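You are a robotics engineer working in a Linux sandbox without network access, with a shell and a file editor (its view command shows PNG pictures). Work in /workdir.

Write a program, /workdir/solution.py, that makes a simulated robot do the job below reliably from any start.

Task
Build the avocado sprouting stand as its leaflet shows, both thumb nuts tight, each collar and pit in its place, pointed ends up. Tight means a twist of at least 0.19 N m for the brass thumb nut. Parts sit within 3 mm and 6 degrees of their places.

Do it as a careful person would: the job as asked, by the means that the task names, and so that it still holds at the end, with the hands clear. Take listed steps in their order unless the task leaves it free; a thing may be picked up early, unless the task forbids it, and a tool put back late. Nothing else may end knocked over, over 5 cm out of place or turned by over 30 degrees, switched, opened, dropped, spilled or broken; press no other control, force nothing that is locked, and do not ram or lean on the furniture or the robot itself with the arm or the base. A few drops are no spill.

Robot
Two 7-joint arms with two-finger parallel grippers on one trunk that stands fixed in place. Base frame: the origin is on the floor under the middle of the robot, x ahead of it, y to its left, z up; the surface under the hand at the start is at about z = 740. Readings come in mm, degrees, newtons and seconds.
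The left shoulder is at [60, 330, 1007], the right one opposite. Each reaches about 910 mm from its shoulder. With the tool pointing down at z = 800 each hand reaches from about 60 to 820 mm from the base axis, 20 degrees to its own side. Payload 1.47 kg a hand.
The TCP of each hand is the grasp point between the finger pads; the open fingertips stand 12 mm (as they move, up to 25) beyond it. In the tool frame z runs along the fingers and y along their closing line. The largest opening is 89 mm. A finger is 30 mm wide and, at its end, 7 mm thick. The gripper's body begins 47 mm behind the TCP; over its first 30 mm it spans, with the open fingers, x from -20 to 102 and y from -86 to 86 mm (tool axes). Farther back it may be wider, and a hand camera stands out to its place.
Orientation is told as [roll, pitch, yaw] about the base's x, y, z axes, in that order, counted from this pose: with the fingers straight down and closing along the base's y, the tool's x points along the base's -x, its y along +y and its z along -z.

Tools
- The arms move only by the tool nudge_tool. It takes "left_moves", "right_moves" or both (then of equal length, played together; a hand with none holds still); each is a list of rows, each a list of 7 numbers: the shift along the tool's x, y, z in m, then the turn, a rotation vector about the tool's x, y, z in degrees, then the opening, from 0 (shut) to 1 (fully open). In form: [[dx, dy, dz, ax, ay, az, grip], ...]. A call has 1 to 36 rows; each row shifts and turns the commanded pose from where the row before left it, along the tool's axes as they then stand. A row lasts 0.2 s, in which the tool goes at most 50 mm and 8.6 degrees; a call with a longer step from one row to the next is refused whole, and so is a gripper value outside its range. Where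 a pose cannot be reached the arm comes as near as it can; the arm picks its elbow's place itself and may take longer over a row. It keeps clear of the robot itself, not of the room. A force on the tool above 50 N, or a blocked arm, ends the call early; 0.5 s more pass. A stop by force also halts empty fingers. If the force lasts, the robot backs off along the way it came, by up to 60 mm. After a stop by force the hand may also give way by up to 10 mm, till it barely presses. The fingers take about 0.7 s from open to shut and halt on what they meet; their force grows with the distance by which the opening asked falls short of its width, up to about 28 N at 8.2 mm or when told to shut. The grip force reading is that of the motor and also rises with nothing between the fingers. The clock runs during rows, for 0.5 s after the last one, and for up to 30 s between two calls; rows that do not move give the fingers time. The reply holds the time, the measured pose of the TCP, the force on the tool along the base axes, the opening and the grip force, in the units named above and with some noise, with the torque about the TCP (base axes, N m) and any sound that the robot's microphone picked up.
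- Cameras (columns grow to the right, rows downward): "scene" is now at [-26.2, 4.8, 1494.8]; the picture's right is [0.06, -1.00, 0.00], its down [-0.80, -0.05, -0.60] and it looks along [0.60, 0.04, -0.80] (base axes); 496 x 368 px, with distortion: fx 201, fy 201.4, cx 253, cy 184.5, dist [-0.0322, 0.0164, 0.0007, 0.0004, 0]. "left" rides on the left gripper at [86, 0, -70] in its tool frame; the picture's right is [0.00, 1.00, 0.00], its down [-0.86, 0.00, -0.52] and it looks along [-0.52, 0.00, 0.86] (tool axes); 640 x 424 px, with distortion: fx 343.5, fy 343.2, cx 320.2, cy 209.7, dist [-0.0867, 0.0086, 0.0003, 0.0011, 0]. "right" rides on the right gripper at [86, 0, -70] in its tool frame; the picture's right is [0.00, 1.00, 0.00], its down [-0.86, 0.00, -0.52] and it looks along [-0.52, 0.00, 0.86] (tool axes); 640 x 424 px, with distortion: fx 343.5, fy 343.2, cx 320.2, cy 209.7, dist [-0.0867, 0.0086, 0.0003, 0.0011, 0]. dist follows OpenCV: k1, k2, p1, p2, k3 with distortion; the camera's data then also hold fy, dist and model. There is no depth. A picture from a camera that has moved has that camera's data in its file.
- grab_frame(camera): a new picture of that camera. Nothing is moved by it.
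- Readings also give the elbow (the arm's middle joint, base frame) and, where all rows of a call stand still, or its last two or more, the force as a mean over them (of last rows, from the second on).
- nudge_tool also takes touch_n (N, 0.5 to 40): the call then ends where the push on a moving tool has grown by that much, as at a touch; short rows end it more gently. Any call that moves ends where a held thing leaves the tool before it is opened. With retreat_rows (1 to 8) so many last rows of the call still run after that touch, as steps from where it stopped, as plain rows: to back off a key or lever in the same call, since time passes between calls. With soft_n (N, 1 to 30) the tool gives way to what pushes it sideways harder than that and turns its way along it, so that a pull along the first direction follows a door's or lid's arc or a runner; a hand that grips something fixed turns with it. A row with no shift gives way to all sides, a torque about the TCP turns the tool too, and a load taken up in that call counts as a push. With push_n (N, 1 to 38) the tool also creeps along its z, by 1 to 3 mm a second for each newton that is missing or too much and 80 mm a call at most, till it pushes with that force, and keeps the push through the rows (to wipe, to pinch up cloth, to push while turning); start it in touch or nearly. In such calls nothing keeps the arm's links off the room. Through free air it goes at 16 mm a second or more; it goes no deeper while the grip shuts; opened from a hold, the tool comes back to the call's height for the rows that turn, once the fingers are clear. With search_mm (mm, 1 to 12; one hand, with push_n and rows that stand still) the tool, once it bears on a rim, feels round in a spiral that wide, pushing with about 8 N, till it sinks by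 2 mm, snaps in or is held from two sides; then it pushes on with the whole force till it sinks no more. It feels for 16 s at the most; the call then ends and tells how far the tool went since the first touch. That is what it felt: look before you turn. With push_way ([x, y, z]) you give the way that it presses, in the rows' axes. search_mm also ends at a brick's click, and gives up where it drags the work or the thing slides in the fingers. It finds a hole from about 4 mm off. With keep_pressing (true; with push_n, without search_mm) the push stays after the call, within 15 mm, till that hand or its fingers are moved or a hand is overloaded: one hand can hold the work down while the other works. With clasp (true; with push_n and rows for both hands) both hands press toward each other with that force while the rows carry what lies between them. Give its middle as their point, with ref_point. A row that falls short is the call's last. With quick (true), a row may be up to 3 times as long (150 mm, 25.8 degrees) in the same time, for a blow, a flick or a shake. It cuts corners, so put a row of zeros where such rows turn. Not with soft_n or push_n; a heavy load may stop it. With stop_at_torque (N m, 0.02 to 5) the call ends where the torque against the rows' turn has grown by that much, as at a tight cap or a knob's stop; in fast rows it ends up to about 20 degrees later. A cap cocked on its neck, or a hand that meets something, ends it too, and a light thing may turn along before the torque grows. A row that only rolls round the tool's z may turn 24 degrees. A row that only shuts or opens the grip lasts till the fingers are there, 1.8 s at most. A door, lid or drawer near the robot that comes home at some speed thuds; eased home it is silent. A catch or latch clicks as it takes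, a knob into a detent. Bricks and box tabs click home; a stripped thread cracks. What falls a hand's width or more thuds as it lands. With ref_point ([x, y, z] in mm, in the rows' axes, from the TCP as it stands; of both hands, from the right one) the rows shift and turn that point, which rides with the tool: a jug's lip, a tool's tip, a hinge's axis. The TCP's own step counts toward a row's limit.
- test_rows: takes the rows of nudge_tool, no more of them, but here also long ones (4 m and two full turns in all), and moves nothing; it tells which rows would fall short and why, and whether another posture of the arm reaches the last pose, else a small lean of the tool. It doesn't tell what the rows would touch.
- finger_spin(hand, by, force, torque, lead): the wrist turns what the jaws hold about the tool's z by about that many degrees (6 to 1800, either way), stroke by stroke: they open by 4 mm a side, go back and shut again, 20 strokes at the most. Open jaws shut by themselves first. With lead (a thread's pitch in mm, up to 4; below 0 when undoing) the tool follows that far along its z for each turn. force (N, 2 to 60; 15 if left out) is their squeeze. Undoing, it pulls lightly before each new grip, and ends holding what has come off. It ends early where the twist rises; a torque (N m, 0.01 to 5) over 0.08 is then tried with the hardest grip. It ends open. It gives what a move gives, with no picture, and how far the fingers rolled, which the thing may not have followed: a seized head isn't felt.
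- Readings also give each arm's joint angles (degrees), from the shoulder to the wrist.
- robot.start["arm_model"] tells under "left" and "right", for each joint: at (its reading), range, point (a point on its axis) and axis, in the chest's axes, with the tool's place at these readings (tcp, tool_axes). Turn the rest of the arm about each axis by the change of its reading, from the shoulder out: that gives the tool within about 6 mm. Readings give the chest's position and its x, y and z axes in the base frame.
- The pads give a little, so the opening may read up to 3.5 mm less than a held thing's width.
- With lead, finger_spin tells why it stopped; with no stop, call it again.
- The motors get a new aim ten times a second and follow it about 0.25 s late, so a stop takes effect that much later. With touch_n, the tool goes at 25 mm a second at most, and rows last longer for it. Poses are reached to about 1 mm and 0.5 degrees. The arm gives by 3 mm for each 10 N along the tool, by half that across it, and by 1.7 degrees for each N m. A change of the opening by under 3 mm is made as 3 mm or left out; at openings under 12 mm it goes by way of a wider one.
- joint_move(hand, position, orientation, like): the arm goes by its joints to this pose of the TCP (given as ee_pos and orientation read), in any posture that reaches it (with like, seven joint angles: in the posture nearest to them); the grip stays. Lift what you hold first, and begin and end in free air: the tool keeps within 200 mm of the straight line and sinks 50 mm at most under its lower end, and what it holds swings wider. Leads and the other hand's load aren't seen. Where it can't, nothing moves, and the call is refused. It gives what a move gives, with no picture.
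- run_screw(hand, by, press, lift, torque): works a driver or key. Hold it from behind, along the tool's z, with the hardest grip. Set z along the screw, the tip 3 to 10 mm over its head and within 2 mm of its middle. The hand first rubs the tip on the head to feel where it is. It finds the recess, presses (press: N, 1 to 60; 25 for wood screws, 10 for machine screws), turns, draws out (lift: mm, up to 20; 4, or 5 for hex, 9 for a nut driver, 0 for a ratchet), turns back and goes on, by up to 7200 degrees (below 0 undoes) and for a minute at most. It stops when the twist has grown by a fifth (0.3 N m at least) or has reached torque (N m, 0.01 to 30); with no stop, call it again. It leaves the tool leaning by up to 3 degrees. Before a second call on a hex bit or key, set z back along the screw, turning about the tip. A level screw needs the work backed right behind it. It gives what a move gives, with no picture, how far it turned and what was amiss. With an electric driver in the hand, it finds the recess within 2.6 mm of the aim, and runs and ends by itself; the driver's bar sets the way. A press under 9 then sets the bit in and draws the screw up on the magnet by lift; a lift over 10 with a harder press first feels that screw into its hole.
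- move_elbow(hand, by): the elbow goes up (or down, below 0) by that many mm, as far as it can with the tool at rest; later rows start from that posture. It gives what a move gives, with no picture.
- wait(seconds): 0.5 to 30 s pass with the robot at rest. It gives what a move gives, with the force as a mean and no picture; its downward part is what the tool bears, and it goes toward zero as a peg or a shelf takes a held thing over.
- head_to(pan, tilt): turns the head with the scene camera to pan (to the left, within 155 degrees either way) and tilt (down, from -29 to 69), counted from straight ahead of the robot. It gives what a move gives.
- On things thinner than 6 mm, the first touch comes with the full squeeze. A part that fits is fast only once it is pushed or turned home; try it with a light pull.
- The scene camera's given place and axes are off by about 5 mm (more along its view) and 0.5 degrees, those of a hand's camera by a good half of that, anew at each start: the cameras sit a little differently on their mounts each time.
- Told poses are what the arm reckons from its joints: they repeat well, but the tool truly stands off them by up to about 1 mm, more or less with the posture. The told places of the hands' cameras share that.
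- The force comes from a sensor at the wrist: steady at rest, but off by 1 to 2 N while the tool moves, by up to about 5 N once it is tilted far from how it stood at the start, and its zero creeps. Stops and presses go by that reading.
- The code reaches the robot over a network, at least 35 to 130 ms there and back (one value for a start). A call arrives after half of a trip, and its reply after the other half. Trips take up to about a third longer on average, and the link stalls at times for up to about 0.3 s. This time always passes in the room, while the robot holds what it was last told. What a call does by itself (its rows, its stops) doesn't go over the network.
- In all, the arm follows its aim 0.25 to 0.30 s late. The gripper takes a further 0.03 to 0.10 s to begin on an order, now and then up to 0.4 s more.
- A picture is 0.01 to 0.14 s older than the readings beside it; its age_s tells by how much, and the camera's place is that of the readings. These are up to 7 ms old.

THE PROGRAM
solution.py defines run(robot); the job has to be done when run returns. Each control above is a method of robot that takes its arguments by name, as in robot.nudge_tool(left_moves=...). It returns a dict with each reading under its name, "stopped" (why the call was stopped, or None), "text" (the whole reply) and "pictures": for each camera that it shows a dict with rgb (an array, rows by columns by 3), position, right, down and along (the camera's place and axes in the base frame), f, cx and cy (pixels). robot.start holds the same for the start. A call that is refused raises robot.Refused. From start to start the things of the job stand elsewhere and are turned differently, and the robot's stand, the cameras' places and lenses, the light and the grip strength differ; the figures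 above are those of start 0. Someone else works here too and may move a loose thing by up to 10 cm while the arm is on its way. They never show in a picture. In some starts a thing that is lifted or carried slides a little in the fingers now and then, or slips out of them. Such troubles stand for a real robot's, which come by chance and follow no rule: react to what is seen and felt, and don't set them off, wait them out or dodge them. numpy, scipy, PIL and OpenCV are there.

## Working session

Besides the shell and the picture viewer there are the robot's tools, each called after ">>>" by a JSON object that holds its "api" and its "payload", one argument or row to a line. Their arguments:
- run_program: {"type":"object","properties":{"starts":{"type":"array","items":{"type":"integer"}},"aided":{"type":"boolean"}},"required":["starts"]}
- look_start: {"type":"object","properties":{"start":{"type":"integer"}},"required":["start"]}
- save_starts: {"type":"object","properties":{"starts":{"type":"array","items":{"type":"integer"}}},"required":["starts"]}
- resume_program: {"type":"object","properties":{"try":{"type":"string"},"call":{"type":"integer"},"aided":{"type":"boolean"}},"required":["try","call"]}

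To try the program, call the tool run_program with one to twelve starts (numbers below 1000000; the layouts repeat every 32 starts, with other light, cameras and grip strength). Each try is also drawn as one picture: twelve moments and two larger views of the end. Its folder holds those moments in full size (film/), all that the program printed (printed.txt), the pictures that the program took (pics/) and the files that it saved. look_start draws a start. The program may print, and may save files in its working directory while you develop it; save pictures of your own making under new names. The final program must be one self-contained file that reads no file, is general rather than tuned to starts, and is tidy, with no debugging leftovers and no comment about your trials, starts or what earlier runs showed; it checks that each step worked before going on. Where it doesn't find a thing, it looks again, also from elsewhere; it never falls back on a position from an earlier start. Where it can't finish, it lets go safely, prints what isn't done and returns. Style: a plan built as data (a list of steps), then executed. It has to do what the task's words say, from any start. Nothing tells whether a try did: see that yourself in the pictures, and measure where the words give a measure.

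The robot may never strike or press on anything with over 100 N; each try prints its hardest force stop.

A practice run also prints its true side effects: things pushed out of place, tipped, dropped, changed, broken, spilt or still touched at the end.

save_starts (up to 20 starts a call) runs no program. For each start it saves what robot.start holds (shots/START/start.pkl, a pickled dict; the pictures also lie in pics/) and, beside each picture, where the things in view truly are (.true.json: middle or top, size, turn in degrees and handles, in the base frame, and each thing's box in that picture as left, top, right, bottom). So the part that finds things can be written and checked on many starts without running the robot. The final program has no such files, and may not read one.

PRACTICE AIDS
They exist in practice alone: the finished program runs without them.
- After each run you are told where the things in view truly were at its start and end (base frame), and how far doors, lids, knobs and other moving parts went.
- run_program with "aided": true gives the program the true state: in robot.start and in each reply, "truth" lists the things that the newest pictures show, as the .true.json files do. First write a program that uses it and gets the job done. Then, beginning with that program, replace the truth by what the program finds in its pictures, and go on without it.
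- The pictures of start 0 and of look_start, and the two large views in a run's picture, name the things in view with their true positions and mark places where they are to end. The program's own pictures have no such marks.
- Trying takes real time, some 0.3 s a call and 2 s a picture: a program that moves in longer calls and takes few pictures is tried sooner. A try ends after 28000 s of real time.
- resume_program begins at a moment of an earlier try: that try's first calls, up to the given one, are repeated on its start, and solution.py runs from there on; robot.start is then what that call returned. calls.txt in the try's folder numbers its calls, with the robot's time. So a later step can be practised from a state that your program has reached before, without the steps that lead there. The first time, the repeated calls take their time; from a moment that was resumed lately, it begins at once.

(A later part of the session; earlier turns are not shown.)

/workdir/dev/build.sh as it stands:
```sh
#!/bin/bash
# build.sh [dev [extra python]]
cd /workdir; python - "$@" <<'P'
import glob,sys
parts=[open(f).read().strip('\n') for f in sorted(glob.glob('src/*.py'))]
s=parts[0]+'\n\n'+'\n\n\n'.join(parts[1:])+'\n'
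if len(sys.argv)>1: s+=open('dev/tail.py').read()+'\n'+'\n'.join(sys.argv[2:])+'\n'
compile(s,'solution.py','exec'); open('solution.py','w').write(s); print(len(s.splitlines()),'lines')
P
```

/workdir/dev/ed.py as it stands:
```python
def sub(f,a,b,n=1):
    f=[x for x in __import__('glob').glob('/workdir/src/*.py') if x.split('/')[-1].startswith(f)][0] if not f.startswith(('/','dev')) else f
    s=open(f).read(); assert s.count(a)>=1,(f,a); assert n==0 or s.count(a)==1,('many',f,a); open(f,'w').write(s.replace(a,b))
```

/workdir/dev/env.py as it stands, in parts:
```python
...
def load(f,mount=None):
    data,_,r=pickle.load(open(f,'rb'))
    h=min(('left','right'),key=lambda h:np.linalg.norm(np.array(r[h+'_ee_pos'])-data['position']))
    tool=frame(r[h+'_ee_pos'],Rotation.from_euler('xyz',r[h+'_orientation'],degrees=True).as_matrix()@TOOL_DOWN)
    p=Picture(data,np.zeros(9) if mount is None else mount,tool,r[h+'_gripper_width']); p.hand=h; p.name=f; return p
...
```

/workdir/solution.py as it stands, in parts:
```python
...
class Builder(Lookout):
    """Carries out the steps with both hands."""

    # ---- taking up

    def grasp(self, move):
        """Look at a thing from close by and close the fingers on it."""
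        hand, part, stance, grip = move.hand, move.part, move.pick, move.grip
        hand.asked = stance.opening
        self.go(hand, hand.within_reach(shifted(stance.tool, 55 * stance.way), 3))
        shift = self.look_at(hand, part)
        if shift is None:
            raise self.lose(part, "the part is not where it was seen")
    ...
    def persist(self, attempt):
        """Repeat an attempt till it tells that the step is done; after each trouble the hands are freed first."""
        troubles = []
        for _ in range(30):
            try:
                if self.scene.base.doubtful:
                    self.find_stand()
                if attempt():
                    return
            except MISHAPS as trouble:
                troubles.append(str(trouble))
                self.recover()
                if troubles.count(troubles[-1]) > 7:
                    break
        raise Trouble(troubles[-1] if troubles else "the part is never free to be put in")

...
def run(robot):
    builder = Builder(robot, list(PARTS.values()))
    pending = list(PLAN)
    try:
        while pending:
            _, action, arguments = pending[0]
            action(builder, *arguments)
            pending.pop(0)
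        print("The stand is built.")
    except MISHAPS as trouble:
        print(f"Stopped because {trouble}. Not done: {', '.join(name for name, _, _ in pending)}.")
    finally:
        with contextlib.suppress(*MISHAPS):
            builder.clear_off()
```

```bash
cd /workdir && cat dev/tail.py | head -90; cat dev/ed.py
```

```text
# ======== development only
import pickle, time, traceback
_LOG=open('log.txt','w')
def log(*a): print(*a,file=_LOG,flush=True)
np.set_printoptions(precision=1,suppress=True,linewidth=200)
NAME={id(v):k for k,v in list(globals().items()) if isinstance(v,Kind)}; NAME.update({id(v):k for d in (COLLARS,PITS) for k,v in d.items()})
_N={'call':0,'pic':0,'B':None}
def six(T): return np.r_[T[:3,3],rotation_vector(T[:3,:3])]
_call=Link.call
def call(self,control,**a):
    r=_call(self,control,**a); _N['call']+=1
    h=a.get('hand') or ('left' if 'left_moves' in a else 'right')
    o={k:(np.round(v,2).tolist() if k=='push_way' else v) for k,v in a.items() if 'moves' not in k and k not in('hand','like','position','orientation')}
    hand=[x for x in _N['B'].hands if x.name==h][0]
    log(f"  #{_N['call']} t{r['time_s']:.0f} {h[0]} {control[:6]} n{len(a.get(h+'_moves',[]))} {o or ''} p{hand.pose[:3,3]} a{tool_angles(hand.pose[:3,:3])} F{np.array(r[h+'_ft_force'])} w{r[h+'_gripper_width']}",('STOP '+str(r['stopped']).replace('the force on the tool changed by as much as was asked','touch').split('; the commanded')[0].replace('stopped in ','').replace(' (left hand)','').replace(' (right hand)','')) if r['stopped'] else '', 'q%s'%np.array(r[h+'_joint angles']).round().astype(int) if len(a.get(h+'_moves',[]))>7 else '')
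    if control=='finger_spin' and not _N.get('fs'): _N['fs']=1; log(r['text'].replace('\n',' | '), [k for k in r if not k.startswith(('left','right'))])
    extra=[l for l in r['text'].split('\n') if not l.startswith(('left_','right_','time_s','chest','head'))and l.strip()]
    if extra and ('push_n' in a or control=='finger_spin' or any('sound' in l or 'hear' in l for l in extra)): log('      ',' | '.join(extra)[:500], 'M',r[h+'_moment'])
    return r
Link.call=call
_picture=Hand.picture
def picture(self):
    p=_picture(self); _N['call']+=1; _N['pic']+=1; p.n=_N['pic']
    pickle.dump(dict(rgb=p.rgb,told=p.told,told_tool=p.told_tool,focal=p.focal,centre=p.centre,distortion=p.distortion,mount=p.mount.copy(),opening=p.opening,hand=self.name,
        truth=_N.get('truth'),call=_N['call'],held=(NAME[id(self.part.kind)],self.hold) if self.part else None,things=[(NAME[id(t.kind)],t.pose,t.goal) for t in _N['B'].scene.things]),open('p%03d.pkl'%p.n,'wb'))
    return p
Hand.picture=picture
_grab=None
def _wrap(cls,name,before=None,after=None):
    f=getattr(cls,name)
    def g(self,*a,**k):
        if before: before(self,*a,**k)
        r=f(self,*a,**k)
        if after: after(self,r,*a,**k)
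        return r
    setattr(cls,name,g)
def _spy(s,r,*a):
    _N['B']=s; g=r.grab_frame
    def grab(**k):
        x=g(**k); _N['truth']=x.get('truth'); return x
    try: r.grab_frame=grab
    except Exception as e: log('nospy',e)
_wrap(Builder,'__init__',before=_spy)
_KIND={NAME[id(v)]:v for v in [*[v for v in list(globals().values()) if isinstance(v,Kind)],*COLLARS.values(),*PITS.values()]}
def _dump(b,st,tag='s'):
    i=list(PARTS.values()).index(st); _N['step']=i; log('STEP',i,list(PARTS)[i],'t%.1f'%b.link.reply['time_s'],'cpu %.0f'%time.process_time())
    th=[(NAME[id(t.kind)],{k:v for k,v in vars(t).items() if k not in('kind','bounded','boxes')}) for t in b.scene.things]
    pickle.dump(dict(t=b.link.reply['time_s'],things=th,table=b.scene.table,clutter=b.scene.clutter,slid={NAME[id(k)]:v for k,v in b.scene.slid.items()},hands=[dict(mount=h.mount,seats=h.seats,aim=h.aim,asked=h.asked) for h in b.hands]),open(tag+'%02d.pkl'%i,'wb'))
def _load(b,blob):
    import base64
    d=pickle.loads(base64.b64decode(blob)); b.scene.table=d['table']; b.scene.clutter=d.get('clutter',b.scene.clutter); _N['on']=True; b.scene.slid.update({_KIND[k]:v for k,v in d.get('slid',{}).items()})
    for n,v in d['things']:
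        t=b.scene.add(_KIND[n],v['pose']); vars(t).update(v)
        if t.goal is not None: t.goal=[p.goal for p in PARTS.values() if p.kind is t.kind and np.allclose(p.goal,t.goal)][0]
        if n=='BASE': b.scene.base=t
    for h,v in zip(b.hands,d['hands']): vars(h).update(v); h.aim=v.get('aim',h.pose)
_wrap(Builder,'build_in',before=_dump)
_wrap(Scene,'take_stock',before=lambda s,*a,**k:_N.update(on=False),after=lambda s,r,*a,**k:(_N.update(on=True),log('STOCK',[(NAME[id(t.kind)],*t.pose[:3,3].round().astype(int).tolist()) for t in s.things if t.goal is None],[h.mount for h in _N['B'].hands])))
_wrap(Builder,'lower',before=lambda s,h,t,*d,**k:(_N.update(pk=0),log('    home',(t@inverse(h.hold))[:3,3])),after=lambda s,r,h,t,*d,**k:log('LOWER',NAME[id(h.part.kind)],r,'pecks',_N['pk'],(h.pose@h.hold-t)[:3,3],'tilt %.1f'%angle_between((h.pose@h.hold)[:3,2],t[:3,2])))
_np=next_peck
def next_peck(m): _N['pk']+=1; return _np(m)
def _tt(p):
    th=_N.get('truth'); th=th['things'] if isinstance(th,dict) else th or []
    c=moved(p.pose,(0,0,p.kind.middle)); key={'STAKE':'stake','NUT':'nut','VASE':'glass','POST':'post','RAIL':'vase rail'}.get(NAME[id(p.kind)],NAME[id(p.kind)])
    t=sorted([t for t in th if key in t['name']],key=lambda t:np.linalg.norm(c-t['centre']))
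    return 'TRUE t%s %s'%(t[0]['tilt'],t[0]['centre']) if t else ''
_wrap(Builder,'poise',after=lambda s,r,h,t:log('POISE',r,(h.pose@h.hold@frame((0,0,17))-t@frame((0,0,17)))[:3,3].round(2).tolist(),'lean',np.degrees((h.pose@h.hold)[:2,2]),'seat',t[:3,3],'nominal',(t-s.scene.base.pose@list(PARTS.values())[_N['step']].goal)[:2,3]))
_wrap(Builder,'sits_right',after=lambda s,r,p,P,l:log('SITS',NAME[id(p.kind)],bool(r),len(P),(p.pose-s.scene.base.pose@p.goal)[:3,3],'tilt %.1f'%tilt(p.pose),np.degrees(p.pose[:2,2]),_tt(p)))
_wrap(Builder,'examine',after=lambda s,r,p:log('EXAMINED',NAME[id(p.kind)],r,p.pose[:3,3],p.pose[:3,2],_tt(p)))
def _lf(tag):
    def f(v,r,kind,pose,*a,**k):
        if _N.get('on') and len(v.pictures)<=3:
            c=(0,0,kind.low); log(f"    {tag} {NAME[id(kind)]} p{[p.n for p in v.pictures]} ag{r[1]:.2f} at{r[0][:3,3]} d{moved(r[0],c)-moved(pose,c)} r{rotation_vector(r[0][:3,:3]@pose[:3,:3].T)}")
    return f
_wrap(Views,'study',after=_lf('study')); _wrap(Views,'measure',after=lambda v,r,k,*a:_lf('meas')(v,r,k,*a) if k in(BASE,STAND) else None)
_wrap(Builder,"measure_hold",after=lambda s,r,h,p,*a:log(f"    hold p{p.n} {a} ag{r[1]:.2f}",as_six(inverse(h.pad())@r[0]@inverse(h.hold)@h.pad())))
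_st=Builder.sight_tip
def _sight(s,h,p,*a):
    a0=(p.tool@h.hold)[:3,3]; _st(s,h,p,*a); log(f'    tip p{p.n}',(p.tool@h.hold)[:3,3]-a0,'from hole',((p.tool@h.hold)[:3,3]-moved(s.scene.base.pose,(*STAKE_SPOT,RAIL_TOP))))
Builder.sight_tip=_sight
_lm=(lambda s,m,*a:log('  NO MOVE') if not m else log(f"  MOVE {NAME[id(m.part.kind)]} {m.part.pose[:3,3]} {m.hand.name} final={m.final} to {m.goal[:3,3]} cost {m.cost:.0f}",*[f'{tool_angles(x.tool[:3,:3]).round()} c{x.cost:.0f}' for x in (m.pick,m.place)]))
_wrap(Planner,'next_move',after=_lm); _wrap(Planner,'room_making',after=_lm)
_wrap(Planner,'pressing',after=_lm); _wrap(Builder,'put_back',before=lambda b:log('PUT BACK',b.scene.slid[RACK],b.scene.slid[HOLDER]))
_wrap(Builder,'make_room',before=lambda b:_dump(b,b.scene.places[0],'r'))
import sys
_wrap(Builder,'recover',before=lambda b:log(traceback.format_exc()) if sys.exc_info()[0] not in (None,Trouble) else None)
_init=Trouble.__init__
def _ti(self,*a): log('TROUBLE',*a); _init(self,*a)
def sub(f,a,b,n=1):
    f=[x for x in __import__('glob').glob('/workdir/src/*.py') if x.split('/')[-1].startswith(f)][0] if not f.startswith(('/','dev')) else f
    s=open(f).read(); assert s.count(a)>=1,(f,a); assert n==0 or s.count(a)==1,('many',f,a); open(f,'w').write(s.replace(a,b))
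```

```bash
cd /workdir && python - <<'P'
exec(open('dev/ed.py').read())
sub('80','''    """Carries out the steps with both hands."""
''','''    """Carries out the steps with both hands."""

    step = ""
''')
sub('80','''                troubles.append(str(trouble))
''','''                print(f"Trouble with {self.step}: {trouble}.")
                troubles.append(str(trouble))
''')
sub('90','''            _, action, arguments = pending[0]
''','''            builder.step, action, arguments = pending[0]
''')
P
dev/build.sh; tail -25 solution.py
```

```text
2501 lines

PLAN = [
    ("finding the base and the parts", Builder.survey, ()),
    ("making room around the base", Builder.make_room, ()),
    *[(name, Builder.build_in, (place,)) for name, place in PARTS.items()],
    ("putting back what was slid aside", Builder.put_back, ()),
    *[(f"pressing on {name}", Builder.press_home, (place,)) for name, place in PARTS.items() if place.kind is NUT],
    ("the last check", Builder.check_all, (list(PIT_PLACES.values()),)),
]


def run(robot):
    builder = Builder(robot, list(PARTS.values()))
    pending = list(PLAN)
    try:
        while pending:
            builder.step, action, arguments = pending[0]
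            action(builder, *arguments)
            pending.pop(0)
        print("The stand is built.")
    except MISHAPS as trouble:
        print(f"Stopped because {trouble}. Not done: {', '.join(name for name, _, _ in pending)}.")
    finally:
        with contextlib.suppress(*MISHAPS):
            builder.clear_off()
```

>>> {"api": "run_program", "payload": {
  "starts": [300,301,302,303,304,305,306,307]
}}

```text
start 300: the program ran to its end; ended at 1204 s after 463 calls; force stops 0; side effects: none; picture: runs/035_start300/film.png
truly, at the start (base frame, mm): sprouting stand base middle [682.0, 60.0, 751.0], turned -79.0 degrees; stand post middle [501.0, 264.0, 791.0], turned -103.0 degrees; stand post middle [489.0, 210.0, 791.0], turned -103.0 degrees; vase rail middle [437.0, 7.0, 759.0], turned 155.0 degrees; glass vase middle [408.0, 190.0, 790.0], turned -101.0 degrees; white pit collar middle [657.0, -335.0, 749.0], turned -6.0 degrees; bare avocado pit middle [736.0, -300.0, 809.0], turned -88.0 degrees; glass vase middle [638.0, 379.0, 790.0], turned -149.0 degrees; teal pit collar middle [437.0, -267.0, 749.0], turned 41.0 degrees; sprouted avocado pit middle [738.0, -360.0, 807.0], turned -88.0 degrees; glass vase middle [734.0, 259.0, 790.0], turned -25.0 degrees; yellow pit collar middle [408.0, 64.0, 749.0], turned -58.0 degrees; leafy avocado pit middle [609.0, -202.0, 755.0], turned 1.0 degrees; bamboo stake middle [740.0, -395.0, 852.0], turned -88.0 degrees; brass thumb nut middle [380.0, 270.0, 748.0], turned 30.0 degrees; brass thumb nut middle [461.0, 333.0, 748.0], turned 92.0 degrees
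truly, at the end (base frame, mm): sprouting stand base middle [681.0, 59.0, 751.0], turned -79.0 degrees; stand post middle [656.0, 187.0, 793.0], turned -172.0 degrees; stand post middle [706.0, -69.0, 793.0], turned -82.0 degrees; vase rail middle [681.0, 60.0, 825.0], turned -79.0 degrees; glass vase middle [667.0, 136.0, 806.0], turned -135.0 degrees; white pit collar middle [667.0, 136.0, 857.0], turned 36.0 degrees; bare avocado pit middle [667.0, 136.0, 874.0], turned -107.0 degrees; glass vase middle [682.0, 59.0, 806.0], turned 177.0 degrees; teal pit collar middle [682.0, 59.0, 857.0], turned 67.0 degrees; sprouted avocado pit middle [682.0, 59.0, 871.0], turned -4.0 degrees; glass vase middle [697.0, -18.0, 806.0], turned -74.0 degrees; yellow pit collar middle [697.0, -17.0, 857.0], turned -62.0 degrees; leafy avocado pit middle [695.0, -16.0, 893.0], turned 112.0 degrees; bamboo stake middle [709.0, 25.0, 846.0], turned -118.0 degrees; brass thumb nut middle [706.0, -69.0, 837.0], turned -36.0 degrees; brass thumb nut middle [657.0, 187.0, 837.0], turned 56.0 degrees
Trouble with the leafy pit: the part does not sit right.
Trouble with the stake: the stand is not where it was.
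The stand is built.

start 301: the program ran to its end; ended at 1529 s after 626 calls; force stops 0; side effects: none; picture: runs/035_start301/film.png
truly, at the start (base frame, mm): sprouting stand base middle [659.0, 6.0, 751.0], turned -83.0 degrees; stand post middle [495.0, 239.0, 791.0], turned -82.0 degrees; stand post middle [503.0, 183.0, 791.0], turned -82.0 degrees; vase rail middle [392.0, 118.0, 744.0], turned -91.0 degrees; glass vase middle [746.0, 318.0, 790.0], turned 169.0 degrees; white pit collar middle [621.0, -242.0, 749.0], turned -108.0 degrees; bare avocado pit middle [733.0, -265.0, 809.0], turned -91.0 degrees; glass vase middle [681.0, 210.0, 790.0], turned 2.0 degrees; teal pit collar middle [813.0, -309.0, 749.0], turned 9.0 degrees; sprouted avocado pit middle [732.0, -325.0, 807.0], turned -91.0 degrees; glass vase middle [673.0, 387.0, 790.0], turned -159.0 degrees; yellow pit collar middle [525.0, -229.0, 749.0], turned -158.0 degrees; leafy avocado pit middle [740.0, -57.0, 755.0], turned 173.0 degrees; bamboo stake middle [731.0, -360.0, 852.0], turned -91.0 degrees; brass thumb nut middle [654.0, 264.0, 748.0], turned -100.0 degrees; brass thumb nut middle [555.0, 271.0, 748.0], turned 86.0 degrees
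truly, at the end (base frame, mm): sprouting stand base middle [617.0, 6.0, 751.0], turned -83.0 degrees; stand post middle [632.0, -124.0, 793.0], turned -86.0 degrees; stand post middle [603.0, 135.0, 793.0], turned 4.0 degrees; vase rail middle [618.0, 6.0, 824.0], turned -83.0 degrees; glass vase middle [627.0, -71.0, 806.0], turned 116.0 degrees; white pit collar middle [608.0, 84.0, 857.0], turned -71.0 degrees; bare avocado pit middle [608.0, 84.0, 874.0], turned -87.0 degrees; glass vase middle [617.0, 6.0, 806.0], turned -21.0 degrees; teal pit collar middle [618.0, 7.0, 857.0], turned 120.0 degrees; sprouted avocado pit middle [618.0, 7.0, 871.0], turned 3.0 degrees; glass vase middle [609.0, 84.0, 806.0], turned 139.0 degrees; yellow pit collar middle [627.0, -72.0, 857.0], turned -121.0 degrees; leafy avocado pit middle [627.0, -71.0, 893.0], turned 67.0 degrees; bamboo stake middle [642.0, -31.0, 846.0], turned -28.0 degrees; brass thumb nut middle [632.0, -124.0, 837.0], turned -166.0 degrees; brass thumb nut middle [603.0, 135.0, 837.0], turned 52.0 degrees
Trouble with the rail: the part does not sit right.
Trouble with the rail: the part is not where it was seen.
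Trouble with the rail: the part is not where it was seen.
Trouble with the rail: the part is not where it was seen.
Trouble with the rail: the part is not where it was seen.
Trouble with the thumb nut at the IN LEAF end: the part slipped out of the fingers.
Trouble with the leafy pit: the part does not sit right.
The stand is built.

start 302: the program ran to its end; ended at 1212 s after 469 calls; force stops 0; side effects: none; picture: runs/035_start302/film.png
truly, at the start (base frame, mm): sprouting stand base middle [634.0, -69.0, 751.0], turned -86.0 degrees; stand post middle [534.0, 189.0, 791.0], turned -77.0 degrees; stand post middle [547.0, 135.0, 791.0], turned -77.0 degrees; vase rail middle [440.0, -116.0, 755.0], turned -87.0 degrees; glass vase middle [733.0, -185.0, 790.0], turned 174.0 degrees; white pit collar middle [661.0, -420.0, 749.0], turned -103.0 degrees; bare avocado pit middle [745.0, -338.0, 809.0], turned -86.0 degrees; glass vase middle [375.0, 147.0, 790.0], turned -105.0 degrees; teal pit collar middle [424.0, -361.0, 749.0], turned 156.0 degrees; sprouted avocado pit middle [749.0, -398.0, 807.0], turned -86.0 degrees; glass vase middle [657.0, 328.0, 790.0], turned 60.0 degrees; yellow pit collar middle [569.0, -349.0, 749.0], turned 105.0 degrees; leafy avocado pit middle [696.0, -290.0, 757.0], turned -7.0 degrees; bamboo stake middle [751.0, -433.0, 852.0], turned -86.0 degrees; brass thumb nut middle [764.0, -89.0, 748.0], turned 52.0 degrees; brass thumb nut middle [687.0, 128.0, 748.0], turned -7.0 degrees
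truly, at the end (base frame, mm): sprouting stand base middle [633.0, -70.0, 751.0], turned -86.0 degrees; stand post middle [641.0, -200.0, 793.0], turned -89.0 degrees; stand post middle [624.0, 60.0, 793.0], turned 1.0 degrees; vase rail middle [633.0, -70.0, 824.0], turned -86.0 degrees; glass vase middle [633.0, -69.0, 806.0], turned -167.0 degrees; white pit collar middle [627.0, 8.0, 857.0], turned -99.0 degrees; bare avocado pit middle [627.0, 8.0, 874.0], turned -98.0 degrees; glass vase middle [627.0, 8.0, 806.0], turned -132.0 degrees; teal pit collar middle [633.0, -69.0, 857.0], turned -155.0 degrees; sprouted avocado pit middle [633.0, -69.0, 871.0], turned 8.0 degrees; glass vase middle [638.0, -147.0, 806.0], turned 3.0 degrees; yellow pit collar middle [638.0, -147.0, 857.0], turned 153.0 degrees; leafy avocado pit middle [638.0, -146.0, 893.0], turned 56.0 degrees; bamboo stake middle [657.0, -107.0, 846.0], turned -144.0 degrees; brass thumb nut middle [641.0, -200.0, 837.0], turned 62.0 degrees; brass thumb nut middle [624.0, 60.0, 837.0], turned -49.0 degrees
Trouble with the leafy pit: the part slipped out of the fingers.
Trouble with the leafy pit: the part does not sit right.
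The stand is built.

start 303: the program ran to its end; ended at 1170 s after 445 calls; force stops 0; side effects: none; picture: runs/035_start303/film.png
truly, at the start (base frame, mm): sprouting stand base middle [672.0, -27.0, 751.0], turned -96.0 degrees; stand post middle [577.0, 284.0, 791.0], turned -94.0 degrees; stand post middle [573.0, 228.0, 791.0], turned -94.0 degrees; vase rail middle [473.0, -25.0, 754.0], turned 68.0 degrees; glass vase middle [760.0, 299.0, 790.0], turned -161.0 degrees; white pit collar middle [631.0, -355.0, 749.0], turned 129.0 degrees; bare avocado pit middle [741.0, -285.0, 809.0], turned -90.0 degrees; glass vase middle [449.0, 222.0, 790.0], turned -104.0 degrees; teal pit collar middle [644.0, -258.0, 749.0], turned -84.0 degrees; sprouted avocado pit middle [741.0, -345.0, 807.0], turned -90.0 degrees; glass vase middle [692.0, 218.0, 790.0], turned -46.0 degrees; yellow pit collar middle [547.0, -236.0, 749.0], turned -81.0 degrees; leafy avocado pit middle [796.0, -282.0, 758.0], turned 175.0 degrees; bamboo stake middle [741.0, -380.0, 852.0], turned -90.0 degrees; brass thumb nut middle [497.0, 308.0, 748.0], turned -31.0 degrees; brass thumb nut middle [616.0, 342.0, 748.0], turned 100.0 degrees
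truly, at the end (base frame, mm): sprouting stand base middle [671.0, -27.0, 751.0], turned -96.0 degrees; stand post middle [658.0, -156.0, 793.0], turned -99.0 degrees; stand post middle [685.0, 103.0, 793.0], turned -8.0 degrees; vase rail middle [672.0, -26.0, 824.0], turned -96.0 degrees; glass vase middle [663.0, -104.0, 806.0], turned 148.0 degrees; white pit collar middle [681.0, 51.0, 857.0], turned 152.0 degrees; bare avocado pit middle [681.0, 51.0, 874.0], turned -96.0 degrees; glass vase middle [680.0, 51.0, 806.0], turned -154.0 degrees; teal pit collar middle [672.0, -27.0, 857.0], turned -45.0 degrees; sprouted avocado pit middle [672.0, -27.0, 871.0], turned 99.0 degrees; glass vase middle [671.0, -27.0, 806.0], turned -83.0 degrees; yellow pit collar middle [663.0, -104.0, 857.0], turned -54.0 degrees; leafy avocado pit middle [662.0, -104.0, 893.0], turned 80.0 degrees; bamboo stake middle [688.0, -67.0, 846.0], turned -36.0 degrees; brass thumb nut middle [685.0, 103.0, 837.0], turned -70.0 degrees; brass thumb nut middle [658.0, -156.0, 837.0], turned -14.0 degrees
truly, parts that move: brown carton left bottom flap turns from 90 (shut) to 0 (open) degrees: 0 at the start, 0 to 0 on the way, 0 at the end
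Trouble with the white collar: the part is not where it was seen.
Trouble with the bare pit: the part has shifted.
Trouble with the sprouted pit: the part has shifted.
The stand is built.

start 304: the program ran to its end; ended at 1147 s after 445 calls; force stops 0; side effects: none; picture: runs/035_start304/film.png
truly, at the start (base frame, mm): sprouting stand base middle [646.0, -110.0, 751.0], turned -90.0 degrees; stand post middle [412.0, 40.0, 791.0], turned -77.0 degrees; stand post middle [425.0, -15.0, 791.0], turned -77.0 degrees; vase rail middle [558.0, -135.0, 759.0], turned 89.0 degrees; glass vase middle [737.0, -26.0, 790.0], turned 47.0 degrees; white pit collar middle [522.0, -411.0, 749.0], turned 15.0 degrees; bare avocado pit middle [717.0, -385.0, 809.0], turned -86.0 degrees; glass vase middle [625.0, 86.0, 790.0], turned 86.0 degrees; teal pit collar middle [615.0, -367.0, 749.0], turned 16.0 degrees; sprouted avocado pit middle [721.0, -445.0, 807.0], turned -86.0 degrees; glass vase middle [706.0, 110.0, 790.0], turned -169.0 degrees; yellow pit collar middle [345.0, -210.0, 749.0], turned -169.0 degrees; leafy avocado pit middle [817.0, -417.0, 755.0], turned -154.0 degrees; brass thumb nut middle [338.0, 173.0, 748.0], turned 102.0 degrees; brass thumb nut middle [638.0, 175.0, 748.0], turned -150.0 degrees; post holder middle [418.0, 12.0, 750.0], turned -77.0 degrees
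truly, at the end (base frame, mm): sprouting stand base middle [666.0, -109.0, 751.0], turned -90.0 degrees; stand post middle [665.0, -240.0, 793.0], turned -93.0 degrees; stand post middle [666.0, 21.0, 793.0], turned -3.0 degrees; vase rail middle [666.0, -109.0, 824.0], turned -90.0 degrees; glass vase middle [666.0, -109.0, 806.0], turned 77.0 degrees; white pit collar middle [666.0, -30.0, 857.0], turned 76.0 degrees; bare avocado pit middle [666.0, -30.0, 874.0], turned 63.0 degrees; glass vase middle [666.0, -31.0, 806.0], turned 71.0 degrees; teal pit collar middle [667.0, -108.0, 857.0], turned 46.0 degrees; sprouted avocado pit middle [667.0, -108.0, 871.0], turned -11.0 degrees; glass vase middle [665.0, -187.0, 806.0], turned -154.0 degrees; yellow pit collar middle [666.0, -186.0, 857.0], turned -154.0 degrees; leafy avocado pit middle [667.0, -184.0, 893.0], turned 90.0 degrees; bamboo stake middle [687.0, -148.0, 846.0], turned -14.0 degrees; brass thumb nut middle [666.0, 21.0, 837.0], turned 89.0 degrees; brass thumb nut middle [665.0, -240.0, 837.0], turned 82.0 degrees
Trouble with the last check: the part does not sit right.
The stand is built.

start 305: the program ran to its end; ended at 1279 s after 538 calls; force stops 0; side effects: none; picture: runs/035_start305/film.png
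truly, at the start (base frame, mm): sprouting stand base middle [625.0, -55.0, 751.0], turned -90.0 degrees; stand post middle [513.0, 199.0, 791.0], turned -108.0 degrees; stand post middle [496.0, 146.0, 791.0], turned -108.0 degrees; vase rail middle [409.0, -132.0, 748.0], turned 60.0 degrees; glass vase middle [421.0, 176.0, 790.0], turned 148.0 degrees; white pit collar middle [621.0, -414.0, 749.0], turned -91.0 degrees; bare avocado pit middle [739.0, -352.0, 809.0], turned -93.0 degrees; glass vase middle [729.0, 304.0, 790.0], turned -22.0 degrees; teal pit collar middle [628.0, -288.0, 749.0], turned 62.0 degrees; sprouted avocado pit middle [735.0, -412.0, 807.0], turned -93.0 degrees; glass vase middle [716.0, 60.0, 790.0], turned -10.0 degrees; yellow pit collar middle [466.0, -361.0, 749.0], turned -126.0 degrees; leafy avocado pit middle [720.0, -79.0, 755.0], turned -174.0 degrees; bamboo stake middle [733.0, -447.0, 852.0], turned -93.0 degrees; brass thumb nut middle [603.0, 285.0, 748.0], turned 65.0 degrees; brass thumb nut middle [683.0, 137.0, 748.0], turned 174.0 degrees
truly, at the end (base frame, mm): sprouting stand base middle [625.0, -57.0, 751.0], turned -90.0 degrees; stand post middle [626.0, 73.0, 793.0], turned 177.0 degrees; stand post middle [624.0, -187.0, 793.0], turned -93.0 degrees; vase rail middle [625.0, -56.0, 824.0], turned -90.0 degrees; glass vase middle [626.0, 21.0, 806.0], turned 111.0 degrees; white pit collar middle [626.0, 22.0, 857.0], turned -6.0 degrees; bare avocado pit middle [625.0, 22.0, 874.0], turned -93.0 degrees; glass vase middle [625.0, -56.0, 806.0], turned -65.0 degrees; teal pit collar middle [625.0, -57.0, 857.0], turned 62.0 degrees; sprouted avocado pit middle [625.0, -57.0, 871.0], turned -7.0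 degrees; glass vase middle [625.0, -135.0, 806.0], turned -41.0 degrees; yellow pit collar middle [625.0, -135.0, 857.0], turned -86.0 degrees; leafy avocado pit middle [627.0, -136.0, 893.0], turned -1.0 degrees; bamboo stake middle [646.0, -96.0, 846.0], turned -170.0 degrees; brass thumb nut middle [626.0, 73.0, 837.0], turned 31.0 degrees; brass thumb nut middle [624.0, -187.0, 837.0], turned 21.0 degrees
Trouble with the last check: the part does not sit right.
The stand is built.

start 306: the program ran to its end; ended at 1436 s after 563 calls; force stops 0; side effects: none; picture: runs/035_start306/film.png
truly, at the start (base frame, mm): sprouting stand base middle [653.0, -33.0, 751.0], turned 86.0 degrees; stand post middle [574.0, 257.0, 791.0], turned -86.0 degrees; stand post middle [578.0, 202.0, 791.0], turned -86.0 degrees; vase rail middle [513.0, -292.0, 762.0], turned 97.0 degrees; glass vase middle [679.0, 214.0, 790.0], turned -45.0 degrees; white pit collar middle [527.0, -387.0, 749.0], turned 175.0 degrees; bare avocado pit middle [728.0, -337.0, 809.0], turned -88.0 degrees; glass vase middle [751.0, -26.0, 790.0], turned 111.0 degrees; teal pit collar middle [496.0, -293.0, 749.0], turned 127.0 degrees; sprouted avocado pit middle [731.0, -397.0, 807.0], turned -88.0 degrees; glass vase middle [384.0, 48.0, 790.0], turned -72.0 degrees; yellow pit collar middle [814.0, -396.0, 749.0], turned 39.0 degrees; leafy avocado pit middle [640.0, -326.0, 755.0], turned -174.0 degrees; bamboo stake middle [732.0, -432.0, 852.0], turned -88.0 degrees; brass thumb nut middle [451.0, 100.0, 748.0], turned -31.0 degrees; brass thumb nut middle [453.0, -18.0, 748.0], turned 119.0 degrees
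truly, at the end (base frame, mm): sprouting stand base middle [652.0, -33.0, 751.0], turned 86.0 degrees; stand post middle [661.0, 97.0, 793.0], turned -97.0 degrees; stand post middle [644.0, -162.0, 793.0], turned 174.0 degrees; vase rail middle [652.0, -32.0, 824.0], turned 86.0 degrees; glass vase middle [653.0, -32.0, 806.0], turned -64.0 degrees; white pit collar middle [648.0, -111.0, 857.0], turned -143.0 degrees; bare avocado pit middle [648.0, -111.0, 874.0], turned -121.0 degrees; glass vase middle [657.0, 44.0, 806.0], turned 137.0 degrees; teal pit collar middle [653.0, -32.0, 857.0], turned 168.0 degrees; sprouted avocado pit middle [653.0, -32.0, 871.0], turned 44.0 degrees; glass vase middle [647.0, -111.0, 806.0], turned -60.0 degrees; yellow pit collar middle [658.0, 45.0, 857.0], turned 125.0 degrees; leafy avocado pit middle [658.0, 47.0, 893.0], turned 59.0 degrees; bamboo stake middle [633.0, 8.0, 846.0], turned -19.0 degrees; brass thumb nut middle [661.0, 97.0, 837.0], turned -94.0 degrees; brass thumb nut middle [644.0, -162.0, 837.0], turned 117.0 degrees
Trouble with the yellow collar: the board is not where it was slid to.
The stand is built.

start 307: the program ran to its end; ended at 1317 s after 488 calls; force stops 0; side effects: none; picture: runs/035_start307/film.png
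truly, at the start (base frame, mm): sprouting stand base middle [637.0, -4.0, 751.0], turned -89.0 degrees; stand post middle [568.0, 285.0, 791.0], turned -83.0 degrees; stand post middle [575.0, 229.0, 791.0], turned -83.0 degrees; vase rail middle [452.0, -181.0, 744.0], turned -76.0 degrees; glass vase middle [438.0, 227.0, 790.0], turned -79.0 degrees; white pit collar middle [740.0, -69.0, 749.0], turned -152.0 degrees; bare avocado pit middle [732.0, -299.0, 809.0], turned -89.0 degrees; glass vase middle [380.0, 18.0, 790.0], turned 123.0 degrees; teal pit collar middle [827.0, -387.0, 749.0], turned 151.0 degrees; sprouted avocado pit middle [733.0, -359.0, 807.0], turned -89.0 degrees; glass vase middle [655.0, 196.0, 790.0], turned -148.0 degrees; yellow pit collar middle [637.0, -257.0, 749.0], turned -122.0 degrees; leafy avocado pit middle [838.0, -272.0, 755.0], turned -36.0 degrees; brass thumb nut middle [642.0, 397.0, 748.0], turned 104.0 degrees; brass thumb nut middle [548.0, 438.0, 748.0], turned 97.0 degrees; post holder middle [571.0, 257.0, 750.0], turned -83.0 degrees
truly, at the end (base frame, mm): sprouting stand base middle [637.0, -3.0, 751.0], turned -90.0 degrees; stand post middle [638.0, -133.0, 793.0], turned -92.0 degrees; stand post middle [636.0, 127.0, 793.0], turned -92.0 degrees; vase rail middle [638.0, -3.0, 824.0], turned -90.0 degrees; glass vase middle [637.0, 75.0, 806.0], turned -124.0 degrees; white pit collar middle [636.0, 75.0, 857.0], turned -152.0 degrees; bare avocado pit middle [636.0, 75.0, 874.0], turned -44.0 degrees; glass vase middle [637.0, -4.0, 806.0], turned 109.0 degrees; teal pit collar middle [637.0, -3.0, 857.0], turned -101.0 degrees; sprouted avocado pit middle [637.0, -3.0, 871.0], turned 90.0 degrees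; glass vase middle [638.0, -81.0, 806.0], turned 168.0 degrees; yellow pit collar middle [638.0, -81.0, 857.0], turned -92.0 degrees; leafy avocado pit middle [640.0, -80.0, 893.0], turned 73.0 degrees; bamboo stake middle [658.0, -42.0, 846.0], turned -149.0 degrees; brass thumb nut middle [638.0, -133.0, 837.0], turned 12.0 degrees; brass thumb nut middle [636.0, 127.0, 837.0], turned 49.0 degrees
truly, parts that move: brown carton left bottom flap turns from 90 (shut) to 0 (open) degrees: 0 at the start, 0 to 0 on the way, 0 at the end
Trouble with the teal collar: the part is not where it was seen.
Trouble with the bare pit: the part does not sit right.
Trouble with the sprouted pit: the part does not sit right.
The stand is built.
```

```bash
cd /workdir && cat dev/tilts.sh; grep -h "SITS leafy.*TRUE" runs/0*/log.txt | head -50; cat shots/0/pics/*scene*.true.json | python -c "
import json,sys
d=json.load(sys.stdin); d=d['things'] if isinstance(d,dict) else d
for t in d:
    if 'pit' in t['name'] and 'avoc' in t['name']: print(t)"
```

```text
for r in /workdir/runs/$1*; do echo "$(basename $r): $(grep -E "^SITS (bare|sprouted|leafy)" $r/log.txt | sed -E 's/SITS (.)[a-z]* (.)[a-z]* . .*tilt ([0-9.]+) (.*)/\1\2\3/' | tr '\n' ' ')"; done
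SITS leafy False 2 [-1.6  0.9  0.2] tilt 7.1 [ 5.7 -4.3] TRUE t7 [642.0, -63.0, 893.0]
SITS leafy True 2 [0.1 0.9 1. ] tilt 3.0 [ 2.6 -1.6] TRUE t2 [641.0, -78.0, 893.0]
SITS leafy False 2 [3.3 2.5 1. ] tilt 11.4 [-8.7 -7.2] TRUE t11 [636.0, -80.0, 893.0]
SITS leafy False 2 [-4.9 -2.7  1. ] tilt 17.8 [13.6 11. ] TRUE t18 [644.0, -73.0, 892.0]
SITS leafy False 2 [0.7 1.8 0.7] tilt 4.8 [-1.7 -4.5] TRUE t4 [639.0, -78.0, 893.0]
SITS leafy False 2 [0.  2.5 0.9] tilt 4.6 [ 1.3 -4.4] TRUE t4 [641.0, -77.0, 893.0]
SITS leafy True 2 [-0.2  1.7  1.1] tilt 2.9 [-1.9 -2.2] TRUE t3 [638.0, -76.0, 893.0]
SITS leafy True 2 [-0.9  1.8  0.2] tilt 2.3 [ 0.7 -2.2] TRUE t1 [639.0, -76.0, 893.0]
SITS leafy False 2 [-2.3  4.4  1.2] tilt 14.1 [  6.  -12.6] TRUE t18 [641.0, -83.0, 891.0]
SITS leafy False 2 [ 4.4 -4.8  1.6] tilt 22.7 [-11.8  18.7] TRUE t20 [634.0, -71.0, 892.0]
SITS leafy False 2 [0.5 3.6 0.2] tilt 8.0 [ 0.6 -7.9] TRUE t6 [638.0, -79.0, 893.0]
SITS leafy True 2 [1.  1.  0.2] tilt 0.9 [-0.8 -0.4] TRUE t2 [638.0, -77.0, 893.0]
SITS leafy False 2 [-1.4  0.4  0.8] tilt 5.0 [ 4.9 -0.9] TRUE t5 [649.0, -93.0, 893.0]
SITS leafy True 2 [1.  0.9 0.7] tilt 4.2 [-2.5 -3.4] TRUE t5 [646.0, -95.0, 893.0]
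SITS leafy False 2 [-0.5  1.1  0.8] tilt 5.0 [ 2.8 -4.2] TRUE t6 [648.0, -95.0, 893.0]
SITS leafy True 2 [-0.1  0.7  0.8] tilt 2.2 [ 1.  -1.9] TRUE t3 [647.0, -94.0, 893.0]
SITS leafy False 2 [-4.3  3.4  1.6] tilt 18.3 [ 13.5 -11.9] TRUE t19 [652.0, -98.0, 892.0]
SITS leafy False 2 [ 0.2 -3.2  1.2] tilt 9.8 [-0.2  9.7] TRUE t10 [645.0, -92.0, 893.0]
SITS leafy False 2 [-2.2  0.3  0.9] tilt 8.7 [8.5 1.4] TRUE t9 [649.0, -95.0, 893.0]
SITS leafy True 2 [0.  0.6 0.6] tilt 0.6 [-0.6  0.1] TRUE t1 [645.0, -96.0, 893.0]
SITS leafy True 2 [0.  0.5 0.9] tilt 0.8 [-0.7  0.5] TRUE t1 [645.0, -96.0, 893.0]
SITS leafy True 2 [-0.3 -0.5  0.7] tilt 1.2 [ 1.1 -0.4] TRUE t1 [646.0, -50.0, 893.0]
SITS leafy True 2 [-0.2 -0.5  0.4] tilt 0.8 [ 0.5 -0.6] TRUE t1 [646.0, -50.0, 893.0]
SITS leafy True 2 [-1.   0.   0.6] tilt 2.6 [ 1.3 -2.3] TRUE t3 [646.0, -50.0, 893.0]
SITS leafy True 2 [-1.   0.   0.6] tilt 2.6 [ 1.4 -2.2] TRUE t3 [646.0, -50.0, 893.0]
SITS leafy True 2 [0.7 0.4 0.2] tilt 1.6 [-1.6 -0.3] TRUE t2 [631.0, -72.0, 893.0]
SITS leafy False 2 [ 0.1 -1.6  0.4] tilt 5.9 [-0.4  5.9] TRUE t5 [632.0, -70.0, 893.0]
SITS leafy True 2 [-0.1 -1.   0.2] tilt 3.0 [-0.9  2.9] TRUE t2 [631.0, -71.0, 893.0]
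SITS leafy True 2 [-0.5  0.2  0.4] tilt 1.1 [ 0.2 -1.1] TRUE t2 [632.0, -73.0, 893.0]
SITS leafy True 2 [-1.2 -0.3  0.4] tilt 3.1 [2.6 1.7] TRUE t3 [633.0, -72.0, 893.0]
SITS leafy False 2 [-0.8 -0.1  0.6] tilt 6.1 [6. 1.] TRUE t7 [649.0, -86.0, 893.0]
SITS leafy True 2 [-0.1 -0.5  0.9] tilt 0.9 [0.5 0.7] TRUE t1 [646.0, -87.0, 893.0]
SITS leafy False 2 [ 1.4 -2.   1.3] tilt 5.8 [-2.4  5.3] TRUE t5 [645.0, -85.0, 893.0]
SITS leafy True 2 [0.8 1.9 1.2] tilt 3.2 [ 0.6 -3.2] TRUE t4 [647.0, -87.0, 893.0]
SITS leafy True 2 [1.1 0.7 0.8] tilt 0.5 [-0.4 -0.3] TRUE t1 [646.0, -87.0, 893.0]
SITS leafy True 2 [ 0.5 -1.3  0.2] tilt 3.1 [ 3.1 -0. ] TRUE t3 [647.0, 12.0, 893.0]
SITS leafy True 2 [ 1.4 -1.9  0.4] tilt 1.2 [0.4 1.1] TRUE t1 [646.0, 12.0, 893.0]
SITS leafy True 2 [ 2.2 -0.7 -0. ] tilt 1.8 [-1.8 -0.1] TRUE t2 [646.0, 12.0, 893.0]
SITS leafy True 2 [ 2.2 -0.8  0.1] tilt 1.9 [-1.9 -0.2] TRUE t2 [646.0, 12.0, 893.0]
SITS leafy True 2 [-0.8 -0.7  1.3] tilt 2.2 [2.2 0.3] TRUE t2 [697.0, -15.0, 893.0]
SITS leafy True 2 [0.3 0.4 0. ] tilt 2.9 [-1.8 -2.3] TRUE t4 [695.0, -16.0, 893.0]
SITS leafy True 2 [-0.7 -1.3  0.8] tilt 2.4 [0.7 2.3] TRUE t2 [696.0, -14.0, 893.0]
SITS leafy True 2 [-0.6 -1.1  0.1] tilt 2.6 [1.  2.4] TRUE t2 [696.0, -14.0, 893.0]
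SITS leafy True 2 [0.7 0.5 0.4] tilt 0.9 [-0.5 -0.7] TRUE t1 [645.0, 14.0, 893.0]
SITS leafy False 2 [ 0.2 -0.2  0.8] tilt 4.9 [2.7 4. ] TRUE t5 [648.0, 16.0, 893.0]
SITS leafy False 2 [2.3 1.8 0.8] tilt 9.3 [-9.1 -2. ] TRUE t10 [641.0, 13.0, 893.0]
SITS leafy True 2 [-1.1  1.3  0.6] tilt 2.2 [ 2.2 -0.3] TRUE t3 [645.0, 14.0, 893.0]
SITS leafy True 2 [-0.5  1.   0.5] tilt 1.8 [ 0.4 -1.7] TRUE t3 [644.0, 13.0, 893.0]
SITS leafy True 2 [-0.6  1.2  0.6] tilt 1.8 [ 0.4 -1.8] TRUE t3 [644.0, 13.0, 893.0]
SITS leafy True 2 [ 0.4 -0.5 -0. ] tilt 1.2 [-0.6  1. ] TRUE t1 [672.0, 29.0, 893.0]
{'name': 'bare avocado pit', 'centre': [742.0, -251.0, 809.0], 'size': [35.0, 35.0, 43.0], 'yaw': -87.0, 'tilt': 0, 'foot_top_z': [787.0, 830.0]}
{'name': 'sprouted avocado pit', 'centre': [746.0, -311.0, 807.0], 'size': [35.0, 35.0, 91.0], 'yaw': -87.0, 'tilt': 0, 'foot_top_z': [761.0, 852.0]}
{'name': 'leafy avocado pit', 'centre': [536.0, -249.0, 755.0], 'size': [40.0, 35.0, 158.0], 'yaw': 111.0, 'tilt': 93, 'foot_top_z': [725.0, 785.0], 'box': [304, 171, 324, 201]}
```

View /workdir/runs/035_start305/film.png

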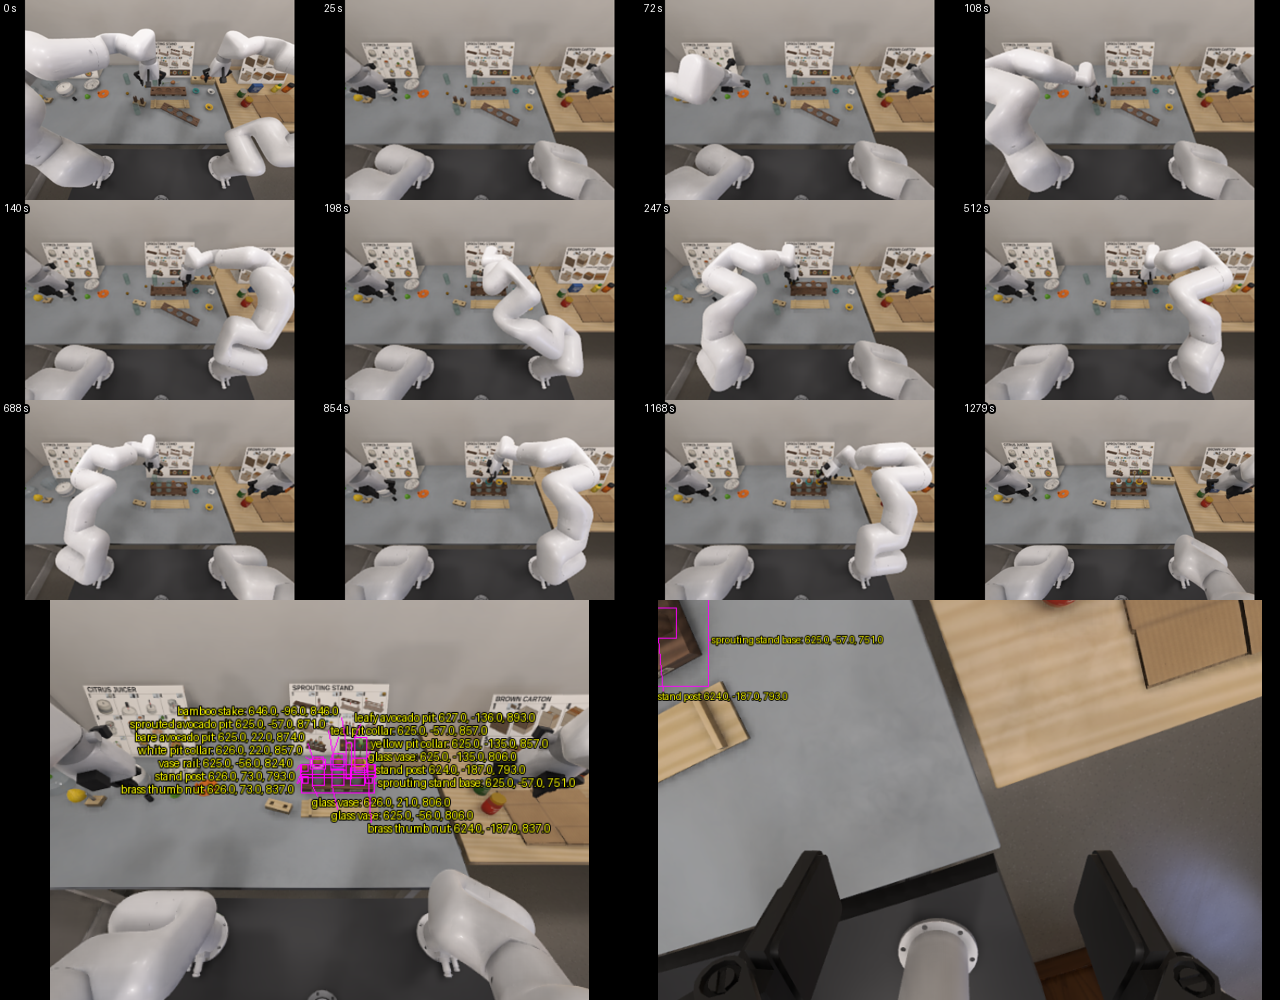

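```bash
cd /workdir && ls runs/035_start305/pics | tail -4; ls runs/035_start305/pics/*.png | wc -l; cat runs/035_start305/pics/$(ls runs/035_start305/pics | tail -2 | head -1) | head -c 600; echo; grep -n "" runs/035_start305/calls.txt | tail -130 | awk '{printf "%s:%s ", $2, substr($4,1,1)}'; cat dev/mont.py
```

```text
584_right.json
584_right.png
586_right.json
586_right.png
140
{"position": [550.3, 14.9, 956.2], "right": [0.7008, 0.7134, -0.0019], "down": [0.4476, -0.4377, 0.7798], "along": [0.5555, -0.5473, -0.6261], "f": 343.5, "cx": 320.2, "cy": 209.7, "fy": 343.2, "dist": [-0.0867, 0.0086, 0.0003, 0.0011, 0], "model": "radial", "age_s": 0.038}
1022.8:n 1023.8:n 1025.4:n 1027.4:n 1029.8:n 1029.8:g 1031.0:n 1036.7:n 1037.7:n 1042.2:n 1043.2:n 1044.7:n 1045.7:n 1047.3:n 1049.1:n 1050.8:n 1052.0:n 1053.6:n 1054.6:n 1056.3:n 1057.3:n 1058.8:n 1060.0:n 1061.6:n 1062.6:n 1064.2:n 1066.1:n 1067.4:n 1068.5:n 1070.1:n 1071.1:n 1072.7:n 1073.8:n 1075.3:n 1076.3:n 1079.6:n 1080.9:n 1082.2:n 1082.3:g 1086.5:n 1091.0:n 1091.0:g 1092.1:n 1095.0:n 1096.4:n 1100.9:n 1103.3:n 1105.1:j 1108.2:n 1108.2:g 1109.5:n 1112.8:n 1114.0:n 1118.9:n 1119.0:g 1125.6:n 1125.7:g 1128.0:n 1128.0:g 1135.4:n 1135.5:g 1137.3:n 1137.4:g 1143.8:n 1143.9:g 1146.1:n 1146.2:g 1149.8:n 1149.8:g 1153.5:n 1153.5:g 1165.0:n 1165.1:g 1166.1:n 1168.3:n 1168.3:g 1169.9:n 1169.9:g 1171.9:n 1173.5:n 1173.6:g 1174.7:n 1178.1:n 1179.3:n 1180.6:n 1181.8:n 1183.6:n 1184.8:n 1190.5:n 1190.5:g 1197.0:n 1197.0:g 1199.2:n 1199.2:g 1202.8:n 1202.9:g 1206.7:n 1206.8:g 1216.4:n 1216.4:g 1217.5:n 1219.7:n 1219.8:g 1221.3:n 1221.3:g 1223.3:n 1224.8:n 1224.8:g 1226.1:n 1229.7:n 1231.0:n 1232.2:n 1233.4:n 1234.6:n 1236.0:n 1238.0:n 1239.2:n 1244.9:n 1244.9:g 1251.4:n 1251.4:g 1254.8:n 1254.8:g 1261.7:n 1261.7:g 1263.7:n 1263.7:g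 1271.9:n 1272.0:g 1279.0:n import sys,pickle,cv2,numpy as np
# usage: mont.py out cols scale files...
out,cols,sc=sys.argv[1],int(sys.argv[2]),float(sys.argv[3])
ims=[]
for f in sys.argv[4:]:
    crop=None
    if ':' in f: f,c=f.split(':'); crop=list(map(int,c.split(',')))
    im=pickle.load(open(f,'rb'))[0]['rgb'][:,:,::-1] if f.endswith('pkl') else cv2.imread(f)
    if crop: im=im[crop[1]:crop[3],crop[0]:crop[2]]
    im=cv2.resize(np.ascontiguousarray(im),None,fx=sc,fy=sc,interpolation=cv2.INTER_CUBIC if sc>1 else cv2.INTER_AREA)
    cv2.putText(im,f.split('/')[-1][:-4],(4,14),0,0.5,(0,0,255),1); ims.append(im)
H=max(i.shape[0] for i in ims);W=max(i.shape[1] for i in ims)
ims=[np.pad(i,((0,H-i.shape[0]),(0,W-i.shape[1]),(0,0))) for i in ims]
while len(ims)%cols: ims.append(np.zeros_like(ims[0]))
cv2.imwrite(out,np.vstack([np.hstack(ims[i:i+cols]) for i in range(0,len(ims),cols)]))
```

```bash
cd /workdir && ls runs/035_start305/pics/*.png | tail -34 | xargs -n1 basename | tr '\n' ' '; python dev/mont.py pics/m.png 4 0.6 $(ls runs/035_start305/pics/*.png | tail -36 | head -20)
```

```text
420_right.png 423_right.png 459_right.png 493_right.png 496_left.png 505_right.png 510_right.png 512_right.png 514_right.png 516_right.png 518_right.png 520_right.png 522_right.png 524_right.png 526_right.png 528_right.png 532_right.png 534_right.png 537_right.png 546_right.png 548_right.png 550_right.png 552_right.png 554_right.png 556_right.png 559_right.png 561_right.png 564_right.png 576_right.png 578_right.png 580_right.png 582_right.png 584_right.png 586_right.png 
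```

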